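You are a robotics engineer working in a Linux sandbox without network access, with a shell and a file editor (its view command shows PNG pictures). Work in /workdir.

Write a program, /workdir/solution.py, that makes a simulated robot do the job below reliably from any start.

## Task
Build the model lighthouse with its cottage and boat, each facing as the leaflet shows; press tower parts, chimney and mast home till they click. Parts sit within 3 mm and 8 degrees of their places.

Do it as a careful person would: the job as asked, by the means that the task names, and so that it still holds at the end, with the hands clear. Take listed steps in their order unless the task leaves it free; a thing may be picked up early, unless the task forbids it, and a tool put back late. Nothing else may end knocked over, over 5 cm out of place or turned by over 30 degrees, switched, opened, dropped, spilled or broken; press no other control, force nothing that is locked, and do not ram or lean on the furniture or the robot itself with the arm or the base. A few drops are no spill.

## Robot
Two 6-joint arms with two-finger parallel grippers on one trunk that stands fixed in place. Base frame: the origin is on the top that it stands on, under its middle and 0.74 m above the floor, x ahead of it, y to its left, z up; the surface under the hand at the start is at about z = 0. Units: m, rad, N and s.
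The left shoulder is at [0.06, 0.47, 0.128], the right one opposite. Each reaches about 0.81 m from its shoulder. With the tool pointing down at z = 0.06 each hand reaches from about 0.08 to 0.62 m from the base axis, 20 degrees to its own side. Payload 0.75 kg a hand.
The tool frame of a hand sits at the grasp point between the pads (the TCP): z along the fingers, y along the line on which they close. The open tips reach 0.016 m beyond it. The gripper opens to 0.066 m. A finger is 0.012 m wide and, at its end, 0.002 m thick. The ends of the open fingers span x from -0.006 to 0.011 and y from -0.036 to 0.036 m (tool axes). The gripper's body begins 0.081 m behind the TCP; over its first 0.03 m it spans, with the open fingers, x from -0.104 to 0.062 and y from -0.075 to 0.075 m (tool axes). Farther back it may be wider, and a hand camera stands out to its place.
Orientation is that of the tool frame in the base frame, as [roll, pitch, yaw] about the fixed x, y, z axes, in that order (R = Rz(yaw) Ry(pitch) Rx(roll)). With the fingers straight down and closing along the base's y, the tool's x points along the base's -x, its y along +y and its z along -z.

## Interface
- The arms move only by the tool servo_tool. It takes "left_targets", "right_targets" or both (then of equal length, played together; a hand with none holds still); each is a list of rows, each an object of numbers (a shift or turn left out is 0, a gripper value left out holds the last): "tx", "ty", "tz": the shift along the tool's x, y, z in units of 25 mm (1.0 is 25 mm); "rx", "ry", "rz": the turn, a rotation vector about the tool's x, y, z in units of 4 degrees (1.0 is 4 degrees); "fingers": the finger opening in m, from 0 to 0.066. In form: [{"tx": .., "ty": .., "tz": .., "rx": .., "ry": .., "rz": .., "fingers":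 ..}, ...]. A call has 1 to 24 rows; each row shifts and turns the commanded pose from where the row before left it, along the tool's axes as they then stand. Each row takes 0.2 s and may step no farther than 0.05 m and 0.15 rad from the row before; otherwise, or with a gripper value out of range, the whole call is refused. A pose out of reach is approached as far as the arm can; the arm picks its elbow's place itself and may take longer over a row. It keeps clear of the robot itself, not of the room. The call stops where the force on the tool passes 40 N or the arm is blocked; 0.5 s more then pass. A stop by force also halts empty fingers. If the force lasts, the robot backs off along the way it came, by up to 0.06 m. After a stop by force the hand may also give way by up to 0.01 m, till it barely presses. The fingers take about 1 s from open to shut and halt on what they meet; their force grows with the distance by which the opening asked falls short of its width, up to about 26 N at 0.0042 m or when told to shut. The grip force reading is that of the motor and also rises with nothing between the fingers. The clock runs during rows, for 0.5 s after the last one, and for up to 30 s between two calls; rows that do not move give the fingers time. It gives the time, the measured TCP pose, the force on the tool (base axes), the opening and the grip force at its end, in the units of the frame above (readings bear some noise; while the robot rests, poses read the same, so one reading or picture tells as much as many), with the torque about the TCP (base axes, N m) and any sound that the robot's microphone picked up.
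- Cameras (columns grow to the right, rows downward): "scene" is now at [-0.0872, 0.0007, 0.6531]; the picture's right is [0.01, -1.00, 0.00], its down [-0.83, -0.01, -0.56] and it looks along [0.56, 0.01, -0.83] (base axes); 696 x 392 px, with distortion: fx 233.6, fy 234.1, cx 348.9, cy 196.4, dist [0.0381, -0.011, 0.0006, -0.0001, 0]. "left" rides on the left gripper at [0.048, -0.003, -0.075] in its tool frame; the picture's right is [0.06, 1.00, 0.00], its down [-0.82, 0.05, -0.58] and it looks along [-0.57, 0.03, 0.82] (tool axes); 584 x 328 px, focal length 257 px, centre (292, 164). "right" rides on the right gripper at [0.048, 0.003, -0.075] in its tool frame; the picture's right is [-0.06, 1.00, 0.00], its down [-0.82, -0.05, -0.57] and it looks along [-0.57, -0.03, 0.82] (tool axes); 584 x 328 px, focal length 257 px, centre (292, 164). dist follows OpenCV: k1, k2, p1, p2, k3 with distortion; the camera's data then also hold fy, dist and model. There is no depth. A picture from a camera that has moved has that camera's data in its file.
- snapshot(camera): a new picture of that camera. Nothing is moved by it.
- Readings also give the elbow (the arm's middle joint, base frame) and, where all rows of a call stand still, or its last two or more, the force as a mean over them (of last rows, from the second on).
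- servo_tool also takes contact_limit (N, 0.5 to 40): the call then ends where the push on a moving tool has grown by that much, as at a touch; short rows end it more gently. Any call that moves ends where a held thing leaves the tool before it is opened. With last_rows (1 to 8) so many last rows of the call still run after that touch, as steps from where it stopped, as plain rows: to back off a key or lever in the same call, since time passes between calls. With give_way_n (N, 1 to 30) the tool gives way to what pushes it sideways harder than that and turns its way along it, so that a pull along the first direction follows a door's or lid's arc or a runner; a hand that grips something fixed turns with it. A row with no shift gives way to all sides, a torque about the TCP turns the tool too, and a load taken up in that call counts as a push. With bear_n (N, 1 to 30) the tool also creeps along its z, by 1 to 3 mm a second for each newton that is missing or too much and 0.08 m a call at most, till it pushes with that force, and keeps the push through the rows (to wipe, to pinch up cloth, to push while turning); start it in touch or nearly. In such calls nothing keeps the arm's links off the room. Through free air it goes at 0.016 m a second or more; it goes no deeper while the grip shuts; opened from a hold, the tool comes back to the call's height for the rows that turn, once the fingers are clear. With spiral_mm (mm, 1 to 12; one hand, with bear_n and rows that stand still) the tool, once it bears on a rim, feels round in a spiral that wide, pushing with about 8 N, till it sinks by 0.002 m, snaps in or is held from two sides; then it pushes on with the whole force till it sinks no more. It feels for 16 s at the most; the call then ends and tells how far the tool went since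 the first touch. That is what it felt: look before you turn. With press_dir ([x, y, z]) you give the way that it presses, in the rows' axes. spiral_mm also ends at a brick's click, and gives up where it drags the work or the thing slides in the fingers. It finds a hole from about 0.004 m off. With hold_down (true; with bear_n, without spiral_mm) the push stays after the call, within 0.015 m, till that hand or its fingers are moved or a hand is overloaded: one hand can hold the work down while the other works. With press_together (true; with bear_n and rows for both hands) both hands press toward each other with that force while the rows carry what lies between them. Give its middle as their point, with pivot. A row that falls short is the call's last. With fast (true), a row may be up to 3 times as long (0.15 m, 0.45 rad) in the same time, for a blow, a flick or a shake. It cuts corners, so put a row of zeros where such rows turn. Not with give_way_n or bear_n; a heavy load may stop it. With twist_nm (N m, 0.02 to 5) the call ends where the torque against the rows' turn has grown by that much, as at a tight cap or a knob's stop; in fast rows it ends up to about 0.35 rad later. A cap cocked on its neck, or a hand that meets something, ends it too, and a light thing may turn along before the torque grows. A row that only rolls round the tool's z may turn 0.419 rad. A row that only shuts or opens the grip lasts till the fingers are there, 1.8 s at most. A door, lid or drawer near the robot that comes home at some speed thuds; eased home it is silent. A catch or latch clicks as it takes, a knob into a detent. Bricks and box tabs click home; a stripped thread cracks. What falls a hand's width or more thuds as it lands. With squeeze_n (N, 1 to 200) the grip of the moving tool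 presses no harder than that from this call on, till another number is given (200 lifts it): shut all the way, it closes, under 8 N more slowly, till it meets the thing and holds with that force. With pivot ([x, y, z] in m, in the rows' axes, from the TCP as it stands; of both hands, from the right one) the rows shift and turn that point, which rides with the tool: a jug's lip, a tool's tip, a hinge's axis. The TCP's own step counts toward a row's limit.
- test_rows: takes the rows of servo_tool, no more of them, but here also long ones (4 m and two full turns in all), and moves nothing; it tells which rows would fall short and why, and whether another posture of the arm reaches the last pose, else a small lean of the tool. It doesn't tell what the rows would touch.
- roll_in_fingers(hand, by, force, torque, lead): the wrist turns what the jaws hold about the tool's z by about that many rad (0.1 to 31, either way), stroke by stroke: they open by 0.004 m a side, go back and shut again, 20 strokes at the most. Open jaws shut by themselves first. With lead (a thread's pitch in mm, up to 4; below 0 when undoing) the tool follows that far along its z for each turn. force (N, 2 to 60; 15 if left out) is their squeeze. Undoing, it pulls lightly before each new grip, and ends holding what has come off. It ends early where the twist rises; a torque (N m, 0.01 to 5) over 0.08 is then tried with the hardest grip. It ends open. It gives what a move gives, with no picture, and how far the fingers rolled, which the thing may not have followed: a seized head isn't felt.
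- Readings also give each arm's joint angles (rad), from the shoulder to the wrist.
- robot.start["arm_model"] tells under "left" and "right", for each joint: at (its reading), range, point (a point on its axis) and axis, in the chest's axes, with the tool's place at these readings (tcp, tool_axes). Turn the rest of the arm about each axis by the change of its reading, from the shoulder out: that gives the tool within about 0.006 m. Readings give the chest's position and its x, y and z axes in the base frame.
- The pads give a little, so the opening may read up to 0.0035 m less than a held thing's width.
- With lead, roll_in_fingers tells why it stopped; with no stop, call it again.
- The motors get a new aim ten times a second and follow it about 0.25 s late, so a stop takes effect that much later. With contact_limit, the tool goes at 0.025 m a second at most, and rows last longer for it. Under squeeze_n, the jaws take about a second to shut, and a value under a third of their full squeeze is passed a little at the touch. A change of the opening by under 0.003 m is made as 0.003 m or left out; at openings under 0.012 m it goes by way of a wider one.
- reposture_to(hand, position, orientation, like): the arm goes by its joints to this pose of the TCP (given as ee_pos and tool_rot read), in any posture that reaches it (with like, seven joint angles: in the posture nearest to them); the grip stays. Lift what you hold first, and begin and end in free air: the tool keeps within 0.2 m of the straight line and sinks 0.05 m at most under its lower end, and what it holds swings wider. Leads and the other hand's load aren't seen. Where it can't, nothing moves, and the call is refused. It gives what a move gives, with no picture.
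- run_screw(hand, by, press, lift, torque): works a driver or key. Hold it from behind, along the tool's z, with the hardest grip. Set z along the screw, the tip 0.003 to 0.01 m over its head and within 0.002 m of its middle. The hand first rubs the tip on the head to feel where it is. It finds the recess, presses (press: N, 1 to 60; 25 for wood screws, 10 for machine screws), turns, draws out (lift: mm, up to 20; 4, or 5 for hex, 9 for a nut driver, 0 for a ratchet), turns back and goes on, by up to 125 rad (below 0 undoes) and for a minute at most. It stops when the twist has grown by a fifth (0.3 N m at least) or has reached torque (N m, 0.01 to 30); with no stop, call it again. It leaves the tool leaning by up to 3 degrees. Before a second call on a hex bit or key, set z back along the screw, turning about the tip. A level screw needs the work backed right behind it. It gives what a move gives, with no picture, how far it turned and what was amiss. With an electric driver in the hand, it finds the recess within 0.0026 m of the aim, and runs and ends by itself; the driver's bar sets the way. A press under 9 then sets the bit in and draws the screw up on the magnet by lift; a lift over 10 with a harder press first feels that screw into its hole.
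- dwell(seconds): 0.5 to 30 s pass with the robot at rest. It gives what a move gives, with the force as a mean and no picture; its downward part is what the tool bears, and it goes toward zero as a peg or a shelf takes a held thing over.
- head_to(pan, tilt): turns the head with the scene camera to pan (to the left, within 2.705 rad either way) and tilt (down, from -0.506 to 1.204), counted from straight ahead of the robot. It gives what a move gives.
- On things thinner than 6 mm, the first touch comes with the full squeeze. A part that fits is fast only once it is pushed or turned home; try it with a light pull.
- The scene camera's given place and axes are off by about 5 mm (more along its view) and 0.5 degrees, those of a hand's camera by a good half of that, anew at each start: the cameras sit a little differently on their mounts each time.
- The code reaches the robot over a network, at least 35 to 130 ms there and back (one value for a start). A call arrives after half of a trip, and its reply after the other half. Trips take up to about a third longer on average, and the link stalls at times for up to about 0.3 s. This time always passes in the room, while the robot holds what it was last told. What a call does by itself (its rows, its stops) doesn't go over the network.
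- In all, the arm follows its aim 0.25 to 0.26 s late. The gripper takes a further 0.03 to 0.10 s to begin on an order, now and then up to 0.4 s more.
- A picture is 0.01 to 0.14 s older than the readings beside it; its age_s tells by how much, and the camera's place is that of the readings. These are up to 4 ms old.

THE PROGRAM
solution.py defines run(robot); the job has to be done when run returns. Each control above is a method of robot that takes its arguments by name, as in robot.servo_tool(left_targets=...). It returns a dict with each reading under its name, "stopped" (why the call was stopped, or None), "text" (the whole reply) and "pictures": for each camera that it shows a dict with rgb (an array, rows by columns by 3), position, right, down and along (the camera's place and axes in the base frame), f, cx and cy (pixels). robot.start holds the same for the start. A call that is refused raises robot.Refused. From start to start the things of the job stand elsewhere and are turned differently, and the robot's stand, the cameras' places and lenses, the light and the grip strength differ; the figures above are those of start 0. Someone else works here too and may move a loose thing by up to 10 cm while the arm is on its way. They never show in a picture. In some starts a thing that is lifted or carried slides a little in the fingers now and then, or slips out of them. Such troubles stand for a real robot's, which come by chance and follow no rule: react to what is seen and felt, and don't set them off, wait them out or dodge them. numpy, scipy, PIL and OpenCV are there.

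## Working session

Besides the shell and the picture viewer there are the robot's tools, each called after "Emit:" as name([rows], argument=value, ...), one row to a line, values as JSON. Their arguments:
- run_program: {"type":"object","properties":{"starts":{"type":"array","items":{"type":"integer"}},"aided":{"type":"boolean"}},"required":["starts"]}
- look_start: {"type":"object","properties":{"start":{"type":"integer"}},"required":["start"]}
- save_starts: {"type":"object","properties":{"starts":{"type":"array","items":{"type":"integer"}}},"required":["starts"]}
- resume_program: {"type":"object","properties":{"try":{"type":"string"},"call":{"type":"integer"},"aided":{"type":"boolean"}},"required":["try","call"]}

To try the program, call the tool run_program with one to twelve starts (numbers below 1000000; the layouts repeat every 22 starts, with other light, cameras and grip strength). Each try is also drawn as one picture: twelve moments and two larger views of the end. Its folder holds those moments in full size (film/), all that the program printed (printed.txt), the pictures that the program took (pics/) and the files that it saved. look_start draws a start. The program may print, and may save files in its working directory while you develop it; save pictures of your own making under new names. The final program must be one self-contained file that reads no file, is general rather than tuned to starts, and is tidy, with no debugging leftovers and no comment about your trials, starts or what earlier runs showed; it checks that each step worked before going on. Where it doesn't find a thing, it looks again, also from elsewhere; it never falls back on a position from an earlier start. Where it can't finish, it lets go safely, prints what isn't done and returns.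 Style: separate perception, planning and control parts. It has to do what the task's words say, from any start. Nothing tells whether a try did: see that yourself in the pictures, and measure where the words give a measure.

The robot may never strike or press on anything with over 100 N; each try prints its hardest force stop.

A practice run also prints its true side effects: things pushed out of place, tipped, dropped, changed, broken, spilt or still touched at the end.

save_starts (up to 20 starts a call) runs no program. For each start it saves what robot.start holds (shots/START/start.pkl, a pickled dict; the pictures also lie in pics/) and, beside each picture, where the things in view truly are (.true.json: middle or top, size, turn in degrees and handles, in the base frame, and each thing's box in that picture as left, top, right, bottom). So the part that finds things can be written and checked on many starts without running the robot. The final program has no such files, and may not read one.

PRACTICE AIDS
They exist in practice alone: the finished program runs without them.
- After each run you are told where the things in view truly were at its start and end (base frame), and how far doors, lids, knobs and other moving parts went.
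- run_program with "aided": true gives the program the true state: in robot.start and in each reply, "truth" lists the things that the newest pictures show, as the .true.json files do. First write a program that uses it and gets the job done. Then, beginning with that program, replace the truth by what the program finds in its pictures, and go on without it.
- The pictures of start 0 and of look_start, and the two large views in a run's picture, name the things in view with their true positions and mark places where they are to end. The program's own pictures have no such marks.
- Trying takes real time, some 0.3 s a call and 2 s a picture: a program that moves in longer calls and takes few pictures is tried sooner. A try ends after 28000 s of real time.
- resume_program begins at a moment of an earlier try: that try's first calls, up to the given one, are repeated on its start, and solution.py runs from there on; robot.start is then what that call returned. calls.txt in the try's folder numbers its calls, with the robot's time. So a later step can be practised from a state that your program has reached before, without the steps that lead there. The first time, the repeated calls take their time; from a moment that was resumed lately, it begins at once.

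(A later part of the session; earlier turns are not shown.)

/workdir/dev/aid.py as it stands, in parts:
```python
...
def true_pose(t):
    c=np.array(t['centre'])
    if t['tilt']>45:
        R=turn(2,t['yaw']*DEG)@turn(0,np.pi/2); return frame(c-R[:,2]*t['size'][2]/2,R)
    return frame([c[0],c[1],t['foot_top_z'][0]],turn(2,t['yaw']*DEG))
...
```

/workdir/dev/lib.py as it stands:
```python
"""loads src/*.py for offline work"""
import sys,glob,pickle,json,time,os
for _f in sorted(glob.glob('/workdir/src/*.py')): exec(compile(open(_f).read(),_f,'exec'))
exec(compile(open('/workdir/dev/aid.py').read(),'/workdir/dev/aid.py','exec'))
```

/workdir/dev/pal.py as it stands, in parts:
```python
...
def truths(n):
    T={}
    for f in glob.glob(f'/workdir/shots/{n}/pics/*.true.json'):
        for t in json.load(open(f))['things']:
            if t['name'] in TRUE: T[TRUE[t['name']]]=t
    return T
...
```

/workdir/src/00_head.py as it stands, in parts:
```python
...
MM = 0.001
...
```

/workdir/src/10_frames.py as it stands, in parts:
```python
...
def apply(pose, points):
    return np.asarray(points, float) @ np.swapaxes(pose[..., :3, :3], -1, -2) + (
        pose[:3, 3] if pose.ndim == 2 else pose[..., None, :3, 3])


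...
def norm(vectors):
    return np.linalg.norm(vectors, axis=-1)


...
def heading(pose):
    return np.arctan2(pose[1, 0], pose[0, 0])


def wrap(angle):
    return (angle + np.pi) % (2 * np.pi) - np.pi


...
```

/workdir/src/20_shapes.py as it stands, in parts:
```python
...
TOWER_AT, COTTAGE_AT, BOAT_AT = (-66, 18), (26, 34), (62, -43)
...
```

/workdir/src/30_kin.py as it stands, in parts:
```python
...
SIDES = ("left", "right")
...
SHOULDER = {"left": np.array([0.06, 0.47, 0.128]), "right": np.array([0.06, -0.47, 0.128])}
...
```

View /workdir/start0/pics/000_scene.png

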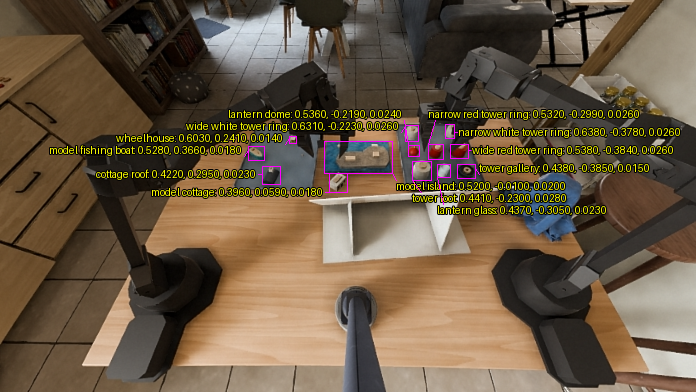

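```bash
cd /workdir && cat dev/pal.py | head -40; ls runs; cat shots/0/pics/*scene*.true.json | head -c 1500; cat dev/t17.py
```

```text
from lib import *
def truths(n):
    T={}
    for f in glob.glob(f'/workdir/shots/{n}/pics/*.true.json'):
        for t in json.load(open(f))['things']:
            if t['name'] in TRUE: T[TRUE[t['name']]]=t
    return T
def load(n): return pickle.load(open(f'/workdir/shots/{n}/start.pkl','rb')),truths(n)
def seeded(s,T):
    w=World(s)
    for n,t in T.items(): w.put(n,KINDS['tray' if 'tray' in n else n],true_pose(t),spread((.5*MM,.5*MM,.3*MM),(.1*DEG,.1*DEG,.5*DEG)))
    return w
def feat(c): l=np.log(c+8.); return np.stack([l[...,0]-l[...,1],l[...,2]-l[...,1],l.mean(-1)],-1)
def samples(v,B,extra=None):
    yy,xx=np.mgrid[:v.size[1],:v.size[0]]; px=np.c_[xx.ravel(),yy.ravel()].astype(float)
    paint=v.cast(B,px)[2].reshape(yy.shape).astype('u1')
    r=v.rays(px)@v.pose[:3,:3].T; g=(v.pose[:3,3]+r*(-v.pose[2,3]/np.minimum(r[:,2],-1e-3))[:,None]).reshape(*yy.shape,3)
    if extra:
        for m,f in extra.items(): paint[(paint==0)&f(g)]=MATERIALS.index(m)
    k=np.ones((3,3),'u1'); ok=(cv2.erode(paint,k)==cv2.dilate(paint,k))&v.usable
    return {MATERIALS[m]:v.image[ok&(paint==m)] for m in np.unique(paint[ok]) if m}
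if __name__=='__main__':
    S={}
    for n in range(22):
        s,T=load(n); w=seeded(s,T)
        I=w.things['island'].placed(); G=np.mean([true_pose(T[k])[:2,3] for k in('narrow red ring',) if k in T] or [[9,9]],0)
        ex={'tray':lambda g:norm(g[...,:2]-G)<.1,'table':lambda g:(np.abs(apply(inverse(I),g.reshape(-1,3))[:,:2]).reshape(*g.shape[:2],2)<(.125,.095)).all(-1)}
        for h in SIDES:
            sh=w.take(s['pictures'][h],h); q=w.sight(sh,w.things['island'])
            if not q or q<.55: continue
            good=[t for t in w.present() if (w.sight(sh,t) or 0)>.5]
            for m,c in samples(sh.view,w.bodies(),ex).items():
                if len(c)>6: S.setdefault(m,[]).append(c)
    for m,L in S.items():
        med=np.array([np.median(feat(c),0) for c in L]); sd=np.median([1.48*np.median(np.abs(feat(c)-np.median(feat(c),0)),0) for c in L],0)
        print('%-7s %2d'%(m,len(L)),np.median([np.median(c,0) for c in L],0).round(),'mean',np.median(med,0).round(2),'between',(1.48*np.median(np.abs(med-np.median(med,0)),0)).round(2),'within',sd.round(2))
002_start1
004_start0
005_start0
006_start0
007_start0
008_start0
009_start0
010_start0
011_start0
012_start0
013_start0
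013_start3
014_start3
015_start3
016_start0
016_start4
017_start1
017_start10
017_start11
017_start2
017_start3
017_start5
017_start6
017_start7
017_start8
017_start9
{"time_s": 0.0, "things": [{"name": "model island", "centre": [0.52, -0.01, 0.02], "size": [0.24, 0.15, 0.04], "yaw": 90.0, "tilt": 0, "foot_top_z": [0.0, 0.04], "box": [324, 141, 392, 173]}, {"name": "model beacon", "centre": [0.637, -0.3, 0.02], "size": [0.015, 0.015, 0.026], "yaw": 91.0, "tilt": 0, "foot_top_z": [0.007, 0.033]}, {"name": "model cottage", "centre": [0.396, 0.059, 0.018], "size": [0.052, 0.034, 0.035], "yaw": -36.0, "tilt": 0, "foot_top_z": [0.0, 0.035], "box": [329, 173, 347, 192]}, {"name": "cottage roof", "centre": [0.422, 0.295, 0.023], "size": [0.056, 0.04, 0.038], "yaw": -12.0, "tilt": 0, "foot_top_z": [0.004, 0.042], "box": [262, 166, 280, 184]}, {"name": "model fishing boat", "centre": [0.528, 0.366, 0.018], "size": [0.072, 0.028, 0.027], "yaw": -128.0, "tilt": 0, "foot_top_z": [0.004, 0.031], "box": [248, 146, 264, 160]}, {"name": "wheelhouse", "centre": [0.603, 0.241, 0.014], "size": [0.02, 0.02, 0.02], "yaw": -98.0, "tilt": 0, "foot_top_z": [0.004, 0.024], "box": [289, 136, 296, 143]}, {"name": "tower foot", "centre": [0.441, -0.23, 0.028], "size": [0.057, 0.057, 0.048], "yaw": 76.0, "tilt": 0, "foot_top_z": [0.004, 0.052], "box": [412, 161, 431, 180]}, {"name": "wide red tower ring", "centre": [0.538, -0.384, 0.026], "size": [0.053, 0.053, 0.044], "yaw": 91.0, "tilt": 0, "foot_top_z": [0.004, 0.048], "box": [450, 144, 468, 158]}, {"name": "wide white tower ring", "centre": [0.631, -0.223, 0.026], "size": [0.048, 0.048, 0.044], "yaw": 91.0, "tilt"from pal import *
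def seat_of(w,kind): return w.things[kind.on].placed()@frame(np.array(kind.seat)*MM)
def lean_of(T): return np.degrees(np.arctan2(-T[...,2,0],-T[...,2,2]))
def setup(n):
    s,T=load(n); w=seeded(s,T); g=w.ground
    X,Y=np.mgrid[:g.shape[0],:g.shape[1]]*g.CELL+g.low[:,None,None]; g.inland=np.minimum(.72-X,.6-abs(Y)); g.room=np.maximum(np.hypot(X-.33,Y+.62)-.13,0)
    return w,T
if __name__=='__main__':
  for a in sys.argv[1:]:
    n,name=a.split(':'); w,T=setup(int(n))
    for k in PARTS:
        seat=seat_of(w,k)
        if k.name==name: break
        w.put(k.name,k,seat,spread(MM,DEG))
    th=w.things[name]
    for st in (Station(w,th,th.placed()),Station(w,th,seat,True)):
        print(a,'fitting',st.fitting,st.poses[0][:3,3],round(np.degrees(heading(st.poses[0]))))
        for ph in range(2):
            t=st.table().reshape(2,-1,72)
            for i,side in enumerate(SIDES):
                for gi in range(t.shape[1]):
                    ok=np.flatnonzero(np.isfinite(t[i,gi]))
                    if len(ok): print('   ','checked' if ph else 'ik',side,gi,' '.join('%d:%.0f'%(j*5-180,t[i,gi,j]) for j in ok))
            st.check()
```

```bash
cd /workdir && cat dev/x_common.py dev/x1.py dev/x2.py dev/x3.py; tail -n 60 runs/012_start0/printed.txt | cut -c1-200
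```

```text
exec(open('/workdir/dev/aid.py').read())
import pickle,time
np.set_printoptions(suppress=True, precision=3, linewidth=190)
class Spy:
    """logs every call"""
    def __init__(s,robot):
        s.robot,s.start,s.Refused,s.truth,s.n,s.log=robot,robot.start,robot.Refused,{},0,[]
        s.see(robot.start)
    def see(s,r):
        for t in r.get('truth') or []:
            if t['name'] in TRUE: s.truth[TRUE[t['name']]]=t
    def __getattr__(s,name):
        def call(**kw):
            r=getattr(s.robot,name)(**kw); s.n+=1; s.see(r); s.log.append((name,kw,r)); return r
        return call
    def save(s): pickle.dump((s.start,s.log),open('log.pkl','wb'))
def seed(world,robot,shift=1*MM):
    for n,t in robot.truth.items():
        if n not in KINDS: continue
        world.put(n,KINDS[n],true_pose(t),spread((shift,shift,.4*MM),(.1*DEG,.1*DEG,1*DEG)))
def gaze(target,azimuth,lean,distance):
    R=leaning(azimuth*DEG,lean*DEG)
    return frame(np.array(target)-R@(np.array([.048,0,-.075])+np.array([-.3,0,.954])*distance),R)
def goto(arm,pose,**kw):
    q=arm.tool.joints_for(pose); assert within_range(q),q
    if not arm.synced: return arm.jump(arm.lead(arm.tool.joints,q))
    return arm.follow([q],**kw)
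def look(arm,names,tag=''):
    w=arm.world; shot=arm.shoot(); t=time.process_time()
    for n in names: w.sight(shot,w.things[n])
    print(' look',tag,arm.robot.n,{k:round(v,2) for k,v in shot.qualities.items()},'%.2fs'%(time.process_time()-t))
    B=w.bodies(); cv2.imwrite('v%03d.png'%arm.robot.n,label(draw(shot.view,B,s=1.5),tag)); return shot
def say(arm,tag,goal=None):
    r=arm.reply; s=arm.side
    print('%3d %-8s'%(arm.robot.n,tag),'' if goal is None else six(-difference(goal,arm.tool.placed())),'lag',np.round((arm.commanded()-arm.tool.joints)*1e3).astype(int),'F',r[s+'_contact_force'],'op',r[s+'_opening'],(r['stopped'] or '')[:70],r.get('heard',''))
def settle(arm,goal,tol=(.7,.7,1.5),n=5,tag='settle'):
    for _ in range(n):
        if (np.abs(difference(goal,arm.tool.placed())[:3])<np.array(tol)*MM).all(): break
        arm.step(arm.tool.joints_for(goal)); say(arm,tag,goal)
def tell(robot,*names):
    for n in names: t=robot.truth[n]; print('   TRUE',n,t['centre'],t['yaw'],t['tilt'],t['foot_top_z'])
def azimuth_of(side,p): return np.degrees(np.arctan2(*(np.array(p)-SHOULDER[side])[1::-1]))
def warmup(robot,side='right'):
    w=World(robot.start); seed(w,robot); A={s:Arm(robot,w,s) for s in SIDES}; R=A[side]; s=1 if side=='right' else -1
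    goto(A['left' if s>0 else 'right'],frame([.36,.36*s,.3],leaning(-30*s*DEG,30*DEG)))
    I=w.things['island'].placed()[:3,3]
    for az,lean,dist,t in((45,30,.3,I+(0,-.02*s,.02)),(70,45,.25,I+(0,-.04*s,.02)),(10,25,.3,(.5,-.25*s,.02)),(40,25,.27,(.5,-.25*s,.02))):
        goto(R,gaze(t,az*s,lean,dist)); seed_new(w,robot); look(R,list(w.things),quiet=True)
    return w,A
def seed_new(w,robot):
    for n,t in robot.truth.items():
        if n in KINDS and n not in w.things: reseed(w,robot,n)
def reseed(w,robot,n): return w.put(n,KINDS[n],true_pose(robot.truth[n]),spread((2*MM,2*MM,.4*MM),(.1*DEG,.1*DEG,1*DEG)))
def look(arm,names,tag='',quiet=False):
    w=arm.world; shot=arm.shoot(); t=time.process_time()
    for n in dict.fromkeys(names): w.sight(shot,w.things[n])
    if not quiet:
        print(' look',tag,arm.robot.n,{k:round(v,2) for k,v in shot.qualities.items()})
        cv2.imwrite('v%03d.png'%arm.robot.n,label(draw(shot.view,w.bodies(),s=1.5),tag))
    return shot
def pick(R,name,azimuth,lean,grip=0,lift=.1):
    w,robot=R.world,R.robot
    for attempt in range(4):
        part=w.things[name]; _,width,contact,bite=part.kind.grips[grip]
        grasp=lambda: frame(apply(part.placed(),np.array(contact)*MM)-leaning(azimuth(part),lean*DEG)[:,2]*(16-bite)*MM,leaning(azimuth(part),lean*DEG))
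        if R.world.openings[R.side]<.06: R.grip(.066)
        goto(R,shifted(grasp(),[0,0,.09])); look(R,[name],quiet=True)
        goto(R,shifted(grasp(),[0,0,.04]),pace=.015)
        if look(R,[name],quiet=True).qualities.get(name,0)<.4: print('moved'); goto(R,shifted(grasp(),[0,0,.1])); reseed(w,robot,name); continue
        for h in (.018,.005,.001): R.step(R.tool.joints_for(shifted(grasp(),[0,0,h])))
        say(R,'down',grasp()); R.grip(0); say(R,'shut',grasp())
        w.belief.attach(part,R.tool,spread(1.5*MM,2*DEG)); look(R,[name],'held'); print('   in hand',six(difference(part.pose,np.eye(4))))
        goto(R,shifted(R.tool.placed(),[0,0,.02]),pace=.008); say(R,'lift')
        if not R.reply['stopped']: goto(R,shifted(R.tool.placed(),[0,0,lift]),pace=.02); say(R,'lift')
        w.loosen(part,spread(1*MM,2*DEG)); look(R,[name],'lifted'); print('   in hand',six(difference(part.pose,np.eye(4)))); tell(robot,name)
        if w.openings[R.side]>width*MM*.7: return part
        reseed(w,robot,name)
    raise Trouble
def run(robot):
    robot=Spy(robot)
    try: job(robot)
    finally: robot.save()
def job(robot):
    w,A=warmup(robot); R=A['right']
    for name,lean in (('foot',28),('wide red ring',30),('wide white ring',32)):
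        kind=KINDS[name]; on=w.things[kind.on]
        seat=lambda: on.placed()@frame(np.array(kind.seat)*MM)
        az=azimuth_of('right',seat()[:3,3])*DEG
        part=pick(R,name,lambda part: az+heading(part.placed())-heading(seat()) if not kind.round else azimuth_of('right',part.placed()[:3,3])*DEG,lean,lift=seat()[2,3]+.04)
        spin=0 if not kind.round else az-heading(R.tool.placed()@frame(rotation=turn(2,np.pi)))+heading(part.placed())-heading(seat())
        target=lambda h: shifted(seat()@frame(rotation=turn(2,spin)),[0,0,h])@inverse(part.pose)
        goto(R,target(.06)); w.loosen(part,spread(1*MM,2*DEG)); look(R,['island',name,on.name],'above')
        goto(R,target(.035),pace=.01); say(R,'hover',target(.035)); look(R,['island',name,on.name],'hover'); tell(robot,name,on.name); print('   EST',part.placed()[:3,3],seat()[:3,3])
        for h in (.026,.02,.016,.013,.011): R.step(R.tool.joints_for(target(h))); say(R,'down',target(h))
        J=jacobian('right',R.tool.joints)
        for k in range(16):
            R.send(R.sweep(R.commanded(),R.commanded()+np.linalg.solve(J,[0,0,-.0025,0,0,0]),.002)); say(R,'push',target(0))
            if 'lick' in R.reply['text']: print(R.reply['text'][-300:], R.reply.keys()); break
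        look(R,['island'],'in'); tell(robot,name,'island')
        R.grip(.066); say(R,'open',target(0)); w.belief.attach(part,on,spread(.5*MM,.5*DEG))
        goto(R,shifted(R.tool.placed(),[0,0,.1]),pace=.02); look(R,['island',name],'after'); tell(robot,name,'island')
def run(robot):
    robot=Spy(robot); w=World(robot.start); L,R=Arm(robot,w,'left'),Arm(robot,w,'right')
    goto(L,frame([.36,.36,.3],leaning(-30*DEG,30*DEG)))
    P=frame([.5,-.08,.14],leaning(42*DEG,32*DEG)); goto(R,shifted(P,[0,0,.06])); goto(R,P)
    out=[]
    for j,d,n in ((0,.001,14),(1,.0025,24),(2,.002,22),(3,.003,16),(4,.002,16)):
        q0=R.tool.joints_for(P); R.follow([q0-.03*np.eye(6)[j]*(-1 if j==1 else 1)]); R.follow([q0],pace=.01)
        c=R.tool.joints+np.array([0,-.016,-.005,0,-.002,0]); R.send([forward('right',c)]*2)
        for s in [1]*n+[-1]*(2*n)+[1]*n:
            c=c+s*d*np.eye(6)[j]; r=R.send([forward('right',c)]); out.append((j,c,R.tool.joints.copy(),np.r_[r['right_contact_force'],r['right_wrist_torque']]))
    pickle.dump(out,open('out.pkl','wb'))
def run(robot):
    robot=Spy(robot); w=World(robot.start); A={s:Arm(robot,w,s) for s in SIDES}; rng=np.random.default_rng(1)
    out=[]
    for side,poses in (('right',[((.5,-.08,.14),42,32),((.48,-.1,.25),42,52),((.5,-.25,.13),20,30)]),('left',[((.54,.05,.14),-40,48),((.52,.25,.13),-20,36)])):
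        s=1 if side=='right' else -1; R=A[side]
        goto(A['left' if s>0 else 'right'],frame([.4,.38*s,.3],leaning(-20*s*DEG,35*DEG)))
        for p,az,lean in poses:
            for rep in range(3):
                for v,(gain,slant) in enumerate(((1,0),(.6,0),(1,1),(.6,1))):
                    P=frame(p+rng.normal(size=3)*.003,leaning(az*DEG,lean*DEG)); q=R.tool.joints_for(P)
                    d=(q-R.tool.joints_for(shifted(P,[0,0,.003])))
                    if slant: d=np.array([.0015,.005,np.sign(d[2])*max(abs(d[2]),.003),d[3],np.sign(d[4])*max(abs(d[4]),.003),d[5]])
                    R.jump(R.tool.joints_for(shifted(P,[rng.uniform(-.02,.015),rng.uniform(-.015,.015),.07])))
                    R.follow([q-7*d],pace=.012); goal=q-7*d; E=[]
                    for k in range(8):
                        nxt=q-(6-k)*d if k<7 else R.tool.joints_for(shifted(P,[0,0,-.003]))
                        c=R.commanded()+nxt-goal+(gain if k else 1)*(goal-R.tool.joints); goal=nxt
                        R.send(R.sweep(R.commanded(),c,.004)); e=difference(R.tool.placed(),forward(side,goal)); B=turn(2,az*DEG).T; E.append(np.r_[B@e[:3]/MM,B@e[3:]/DEG])
                    out.append((side,p,v,np.array(E))); pickle.dump(out,open('out.pkl','wb'))
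    pickle.dump(out,open('out.pkl','wb'))
 78 push     [0.2 2.0 8.7 | 0.8 -1.2 -0.0] lag [ -7  16  11  -7 -13   6] F [-5.2, -2.9, 17.7] op 0.0492  
 79 push     [0.6 2.2 8.2 | 1.0 -1.4 -0.1] lag [ -7  18  11  -6 -11   5] F [-3.9, -2.3, 19.2] op 0.0492  
 80 push     [1.1 2.5 7.4 | 1.1 -1.6 -0.1] lag [ -7  19  14  -6 -12   5] F [-6.8, -4.0, 19.9] op 0.0494  
 81 push     [1.4 2.6 6.8 | 1.2 -1.7 -0.1] lag [ -7  21  17  -7 -14   6] F [-7.5, -7.3, 19.5] op 0.0494  
 82 push     [1.7 3.2 6.2 | 1.3 -1.9 -0.2] lag [ -8  23  18  -5 -12   4] F [-5.7, -4.1, 20.4] op 0.0494  
 83 push     [2.4 3.5 5.0 | 1.6 -2.3 -0.2] lag [-8 26 15 -4 -4  3] F [-4.3, -2.2, 21.2] op 0.0496  
 84 push     [2.6 3.6 4.8 | 1.7 -2.2 -0.3] lag [-7 27 20 -5 -9  3] F [-4.8, -4.2, 21.9] op 0.0496  
 85 push     [3.2 4.5 2.6 | 2.0 -2.4 -0.5] lag [-8 26 21 -2 -4 -4] F [-4.0, -1.4, 19.1] op 0.0496  
 86 push     [3.6 4.6 2.1 | 2.1 -2.5 -0.6] lag [-8 28 23 -3 -5 -4] F [-1.8, -1.0, 22.3] op 0.0496  
 87 push     [3.9 4.8 1.1 | 2.3 -2.8 -0.8] lag [ -9  31  22   2  -1 -10] F [-1.6, -1.2, 22.4] op 0.0496  
 look in 88 {'island': 0.86}
   TRUE wide red ring [0.507, -0.071, 0.096] 119.0 14 [0.066, 0.125]
   TRUE island [0.52, -0.01, 0.02] 90.0 0 [0.0, 0.04]
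 89 open     [-0.6 -3.7 -31.5 | -0.3 -0.3 -0.8] lag [-2 -6 -7 -2  2 -1] F [0.7, 1.2, 3.3] op 0.0656  
 look after 91 {'island': 0.79}
   TRUE wide red ring [0.503, -0.076, 0.091] 120.0 0 [0.069, 0.113]
   TRUE island [0.52, -0.01, 0.02] 90.0 0 [0.0, 0.04]
 98 down     [-0.2 -0.7 1.7 | 0.2 0.2 -0.5] lag [ -1  -6   3   8 -16  -4] F [1.2, 0.3, 4.7] op 0.0656  
 99 shut     [-1.1 -0.2 -1.9 | 0.5 0.3 -0.7] lag [-1 -9 -5  4 -5 -6] F [2.2, 1.1, 2.9] op 0.0456  
 look held 100 {'wide white ring': 0.86}
   in hand [8.3 -0.1 17.3 | -85.6 -125.1 23.7]
101 lift      lag [ -1 -36 -18  -4  -3  -1] F [9.8, 5.1, -6.8] op 0.0456  
102 lift      lag [  3 -25 -38   0  12  -4] F [3.5, 1.1, -6.1] op 0.0456  
 look lifted 103 {'wide white ring': 0.69}
   in hand [8.3 -0.1 17.2 | -85.7 -125.9 23.2]
   TRUE wide white ring [0.622, -0.224, 0.147] 91.0 1 [0.125, 0.17]
 look above 105 {'island': 0.78, 'wide white ring': 0.68, 'wide red ring': 0.16}
106 hover    [-0.6 2.9 2.0 | 0.8 -0.1 0.1] lag [-6  5  8  0  0 -7] F [-2.7, -1.2, 11.7] op 0.0452  
 look hover 107 {'island': 0.8, 'wide white ring': 0.68, 'wide red ring': 0.16}
   TRUE wide white ring [0.502, -0.076, 0.126] 113.0 2 [0.103, 0.149]
   TRUE wide red ring [0.503, -0.076, 0.091] 122.0 0 [0.069, 0.113]
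   EST [ 0.502 -0.075  0.105] [ 0.502 -0.078  0.067]
108 down     [-0.3 2.9 8.2 | 0.9 -0.5 -0.3] lag [-11  15  14  -6   1  -4] F [-2.7, 0.9, 18.8] op 0.0452  
109 down     [-0.4 3.0 13.8 | 1.3 -1.0 -0.3] lag [-16  35  17  -2   6 -21] F [-3.0, 0.7, 27.1] op 0.0452  
110 down     [0.0 2.8 17.5 | 1.7 -0.9 -0.2] lag [-17  60  23  -4   5 -22] F [-11.3, -7.4, 31.9] op 0.0452  
111 down     [0.2 3.2 20.2 | 1.8 -0.9 -0.3] lag [0 0 0 0 0 0] F [-0.6, -0.9, 3.0] op 0.0452 stopped in row 2 (right hand): the force on the tool passed its limit at 48 N (the readings are from after t
112 down     [0.0 3.0 22.3 | 2.1 -1.2 -0.3] lag [ -5  34   5  -8   1 -14] F [-5.7, -4.8, 14.9] op 0.0452  
113 push     [0.1 3.0 33.3 | 2.1 -1.2 -0.3] lag [ -5  36  10 -10  -6 -12] F [-6.7, -3.9, 17.5] op 0.0452  
114 push     [0.1 3.0 33.3 | 2.1 -1.2 -0.3] lag [ -4  39  14 -16 -13  -5] F [-8.1, -6.8, 19.0] op 0.0452  
115 push     [0.6 3.4 33.2 | 2.2 -1.4 -0.4] lag [ -5  41  19 -12 -16  -9] F [-10.9, -9.7, 21.4] op 0.0452  
116 push     [1.4 3.6 32.9 | 2.6 -1.7 -0.4] lag [ -4  44  17 -15  -9  -8] F [-10.9, -10.1, 23.7] op 0.0452  
117 push     [1.7 3.7 32.9 | 2.7 -1.8 -0.6] lag [ -4  47  20 -13 -12 -11] F [-11.0, -9.9, 26.8] op 0.0452  
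118 push     [1.8 3.7 32.9 | 2.9 -2.0 -0.6] lag [ -4  52  18 -13  -9 -12] F [-9.6, -6.8, 26.9] op 0.0452  
119 push     [2.1 3.8 32.9 | 3.1 -2.2 -0.7] lag [ -4  55  19 -13  -8 -12] F [-12.7, -11.2, 28.5] op 0.0452  
120 push     [2.8 4.3 32.9 | 3.4 -2.5 -0.7] lag [ -4  58  20 -13  -5 -12] F [-13.2, -12.5, 30.5] op 0.0452  
121 push     [3.1 4.4 32.8 | 3.5 -2.7 -0.8] lag [ -4  60  23 -14  -7 -11] F [-12.0, -11.0, 32.8] op 0.0452  
122 push     [3.2 4.4 32.7 | 3.7 -2.8 -0.9] lag [ -5  64  24 -11  -8 -16] F [-13.2, -11.3, 35.1] op 0.0452  
123 push     [3.6 5.0 32.9 | 3.9 -3.0 -1.0] lag [0 0 0 0 0 0] F [-1.8, -1.5, 0.6] op 0.0452 stopped in row 2 (right hand): the force on the tool passed its limit at 48 N (the readings are from after t
124 push     [3.6 5.0 32.9 | 3.9 -3.0 -1.0] lag [ 0  3  4 -1 -7  2] F [-2.1, -1.8, 2.8] op 0.0452  
125 push     [3.7 4.9 33.0 | 4.0 -3.0 -1.0] lag [  0   6   7  -3 -11   3] F [-1.1, 0.2, 2.7] op 0.0452  
126 push     [3.6 4.9 33.0 | 4.2 -3.2 -1.0] lag [  0  10   7  -2 -11   2] F [1.6, 1.7, 8.7] op 0.0452  
127 push     [3.7 4.9 33.0 | 4.3 -3.3 -1.1] lag [  0  14   8  -1 -13   0] F [0.2, 0.6, 11.0] op 0.0452  
128 push     [3.6 4.8 33.0 | 4.4 -3.5 -1.2] lag [  0  18   9  -1 -15   0] F [-2.6, -0.8, 11.7] op 0.0452  
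 look in 129 {'island': 0.77}
   TRUE wide white ring [0.507, -0.074, 0.124] 114.0 0 [0.102, 0.146]
   TRUE island [0.524, -0.008, 0.02] 91.0 0 [0.0, 0.04]
130 open     [3.4 3.7 28.0 | 4.3 -3.2 -1.3] lag [ 2 12  4 -1 -6  0] F [-0.9, -0.2, 4.2] op 0.066  
 look after 132 {}
   TRUE wide white ring [0.506, -0.074, 0.124] 114.0 0 [0.102, 0.146]
   TRUE island [0.524, -0.008, 0.02] 91.0 0 [0.0, 0.04]
```

```bash
cd /workdir/dev && cat > t22.py <<'E'
from pal import *
def far(p): 
    d=[norm((p-SHOULDER[s])[:2]) for s in SIDES]; return '%s%.2f'%('LR'[int(np.argmin(d))],min(d)),SIDES[int(np.argmin(d))]
for n in range(22):
    T=truths(n); I=true_pose(T['island']); out='%2d isl %s %4d |'%(n,I[:2,3].round(2),np.degrees(heading(I)))
    for nm,at in(('tw',TOWER_AT),('co',COTTAGE_AT),('bo',BOAT_AT)): out+=' '+nm+' '+far(apply(I,np.r_[at,0]*MM))[0]
    if 'chimney' in T:
        P=true_pose(T['chimney']); f,s=far(P[:3,3]); az=np.arctan2(*(P[:3,3]-SHOULDER[s])[1::-1])
        out+=' | chim %s %s axis-vs-radial %4d tilt %d'%(P[:3,3].round(3),f,np.degrees(wrap(np.arctan2(P[1,2],P[0,2])-az)),T['chimney']['tilt'])
    out+=' | max '+max((far(true_pose(t)[:3,3])[0][1:]+' '+k for k,t in T.items() if k not in('chimney','island')))
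    print(out)
E
python3 t22.py
```

```text
 0 isl [ 0.52 -0.01]   90 | tw R0.59 co L0.62 bo L0.65 | chim [0.689 0.08  0.007] L0.74 axis-vs-radial  160 tilt 90 | max 0.63 mast
 1 isl [0.51 0.  ]   94 | tw R0.59 co L0.60 bo L0.63 | chim [0.385 0.084 0.007] L0.50 axis-vs-radial   62 tilt 90 | max 0.64 wide white ring
 2 isl [ 0.51 -0.05]   85 | tw R0.55 co R0.61 bo L0.68 | chim [0.593 0.114 0.011] L0.64 axis-vs-radial  161 tilt 90 | max 0.66 mast
 3 isl [ 0.52 -0.01]   86 | tw R0.59 co L0.62 bo L0.66 | chim [0.424 0.212 0.011] L0.45 axis-vs-radial   61 tilt 90 | max 0.63 mast
 4 isl [ 0.45 -0.05]  -93 | tw L0.61 co R0.58 bo R0.50 | chim [0.711 0.06  0.007] L0.77 axis-vs-radial  147 tilt 90 | max 0.66 mast
 5 isl [ 0.52 -0.01]   90 | tw R0.59 co L0.62 bo L0.65 | chim [0.626 0.057 0.007] L0.70 axis-vs-radial  168 tilt 90 | max 0.64 mast
 6 isl [0.52 0.04]   90 | tw R0.63 co L0.59 bo L0.62 | chim [0.41  0.089 0.007] L0.52 axis-vs-radial   98 tilt 90 | max 0.65 wide white ring
 7 isl [ 0.49 -0.  ]   96 | tw R0.58 co L0.60 bo L0.62 | chim [0.397 0.165 0.01 ] L0.45 axis-vs-radial   58 tilt 90 | max 0.64 wide white ring
 8 isl [ 0.5  -0.03]  179 | tw R0.66 co R0.58 bo L0.59 | chim [0.535 0.081 0.007] L0.61 axis-vs-radial  -22 tilt 90 | max 0.66 mast
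 9 isl [ 0.52 -0.02]   14 | tw R0.60 co L0.65 bo R0.68 | chim [0.608 0.114 0.007] L0.65 axis-vs-radial -114 tilt 90 | max 0.64 mast
10 isl [ 0.52 -0.03]   92 | tw R0.58 co R0.63 bo L0.66 | chim [0.663 0.051 0.007] L0.73 axis-vs-radial  100 tilt 90 | max 0.64 wide white ring
11 isl [ 0.52 -0.02]   87 | tw R0.59 co L0.63 bo L0.66 | chim [0.4   0.11  0.007] L0.49 axis-vs-radial   36 tilt 90 | max 0.64 wheelhouse
12 isl [ 0.52 -0.01]   90 | tw R0.59 co L0.62 bo L0.65 | chim [0.509 0.221 0.011] L0.51 axis-vs-radial   19 tilt 90 | max 0.64 mast
13 isl [0.5 0. ]  -18 | tw L0.58 co L0.65 bo R0.64 | chim [0.666 0.164 0.011] L0.68 axis-vs-radial  -57 tilt 90 | max 0.64 mast
14 isl [ 0.52 -0.02]   94 | tw R0.59 co L0.63 bo L0.66 | chim [0.389 0.074 0.007] L0.52 axis-vs-radial  -13 tilt 90 | max 0.64 wide white ring
15 isl [ 0.57 -0.06]   90 | tw R0.60 co R0.65 bo L0.72 | chim [0.567 0.085 0.007] L0.64 axis-vs-radial  -94 tilt 90 | max 0.70 mast
16 isl [ 0.5  -0.06]   96 | tw R0.55 co R0.59 bo L0.66 | chim [0.452 0.139 0.011] L0.51 axis-vs-radial   47 tilt 90 | max 0.77 cottage
17 isl [ 0.44 -0.05]  -93 | tw L0.60 co R0.57 bo R0.49 | chim [0.669 0.045 0.007] L0.74 axis-vs-radial  -58 tilt 90 | max 0.66 mast
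18 isl [0.51 0.04]  159 | tw R0.69 co L0.61 bo L0.55 | chim [0.494 0.183 0.006] L0.52 axis-vs-radial -158 tilt 90 | max 0.63 wide white ring
19 isl [ 0.52 -0.02]   82 | tw R0.58 co L0.63 bo L0.67 | chim [0.701 0.093 0.007] L0.74 axis-vs-radial   89 tilt 90 | max 0.64 wheelhouse
20 isl [ 0.53 -0.  ]   12 | tw L0.61 co L0.65 bo R0.69 | chim [0.565 0.167 0.007] L0.59 axis-vs-radial  -13 tilt 90 | max 0.66 wide white ring
21 isl [0.49 0.  ]   94 | tw R0.58 co L0.60 bo L0.62 | chim [0.679 0.029 0.007] L0.76 axis-vs-radial  129 tilt 90 | max 0.70 cottage
```

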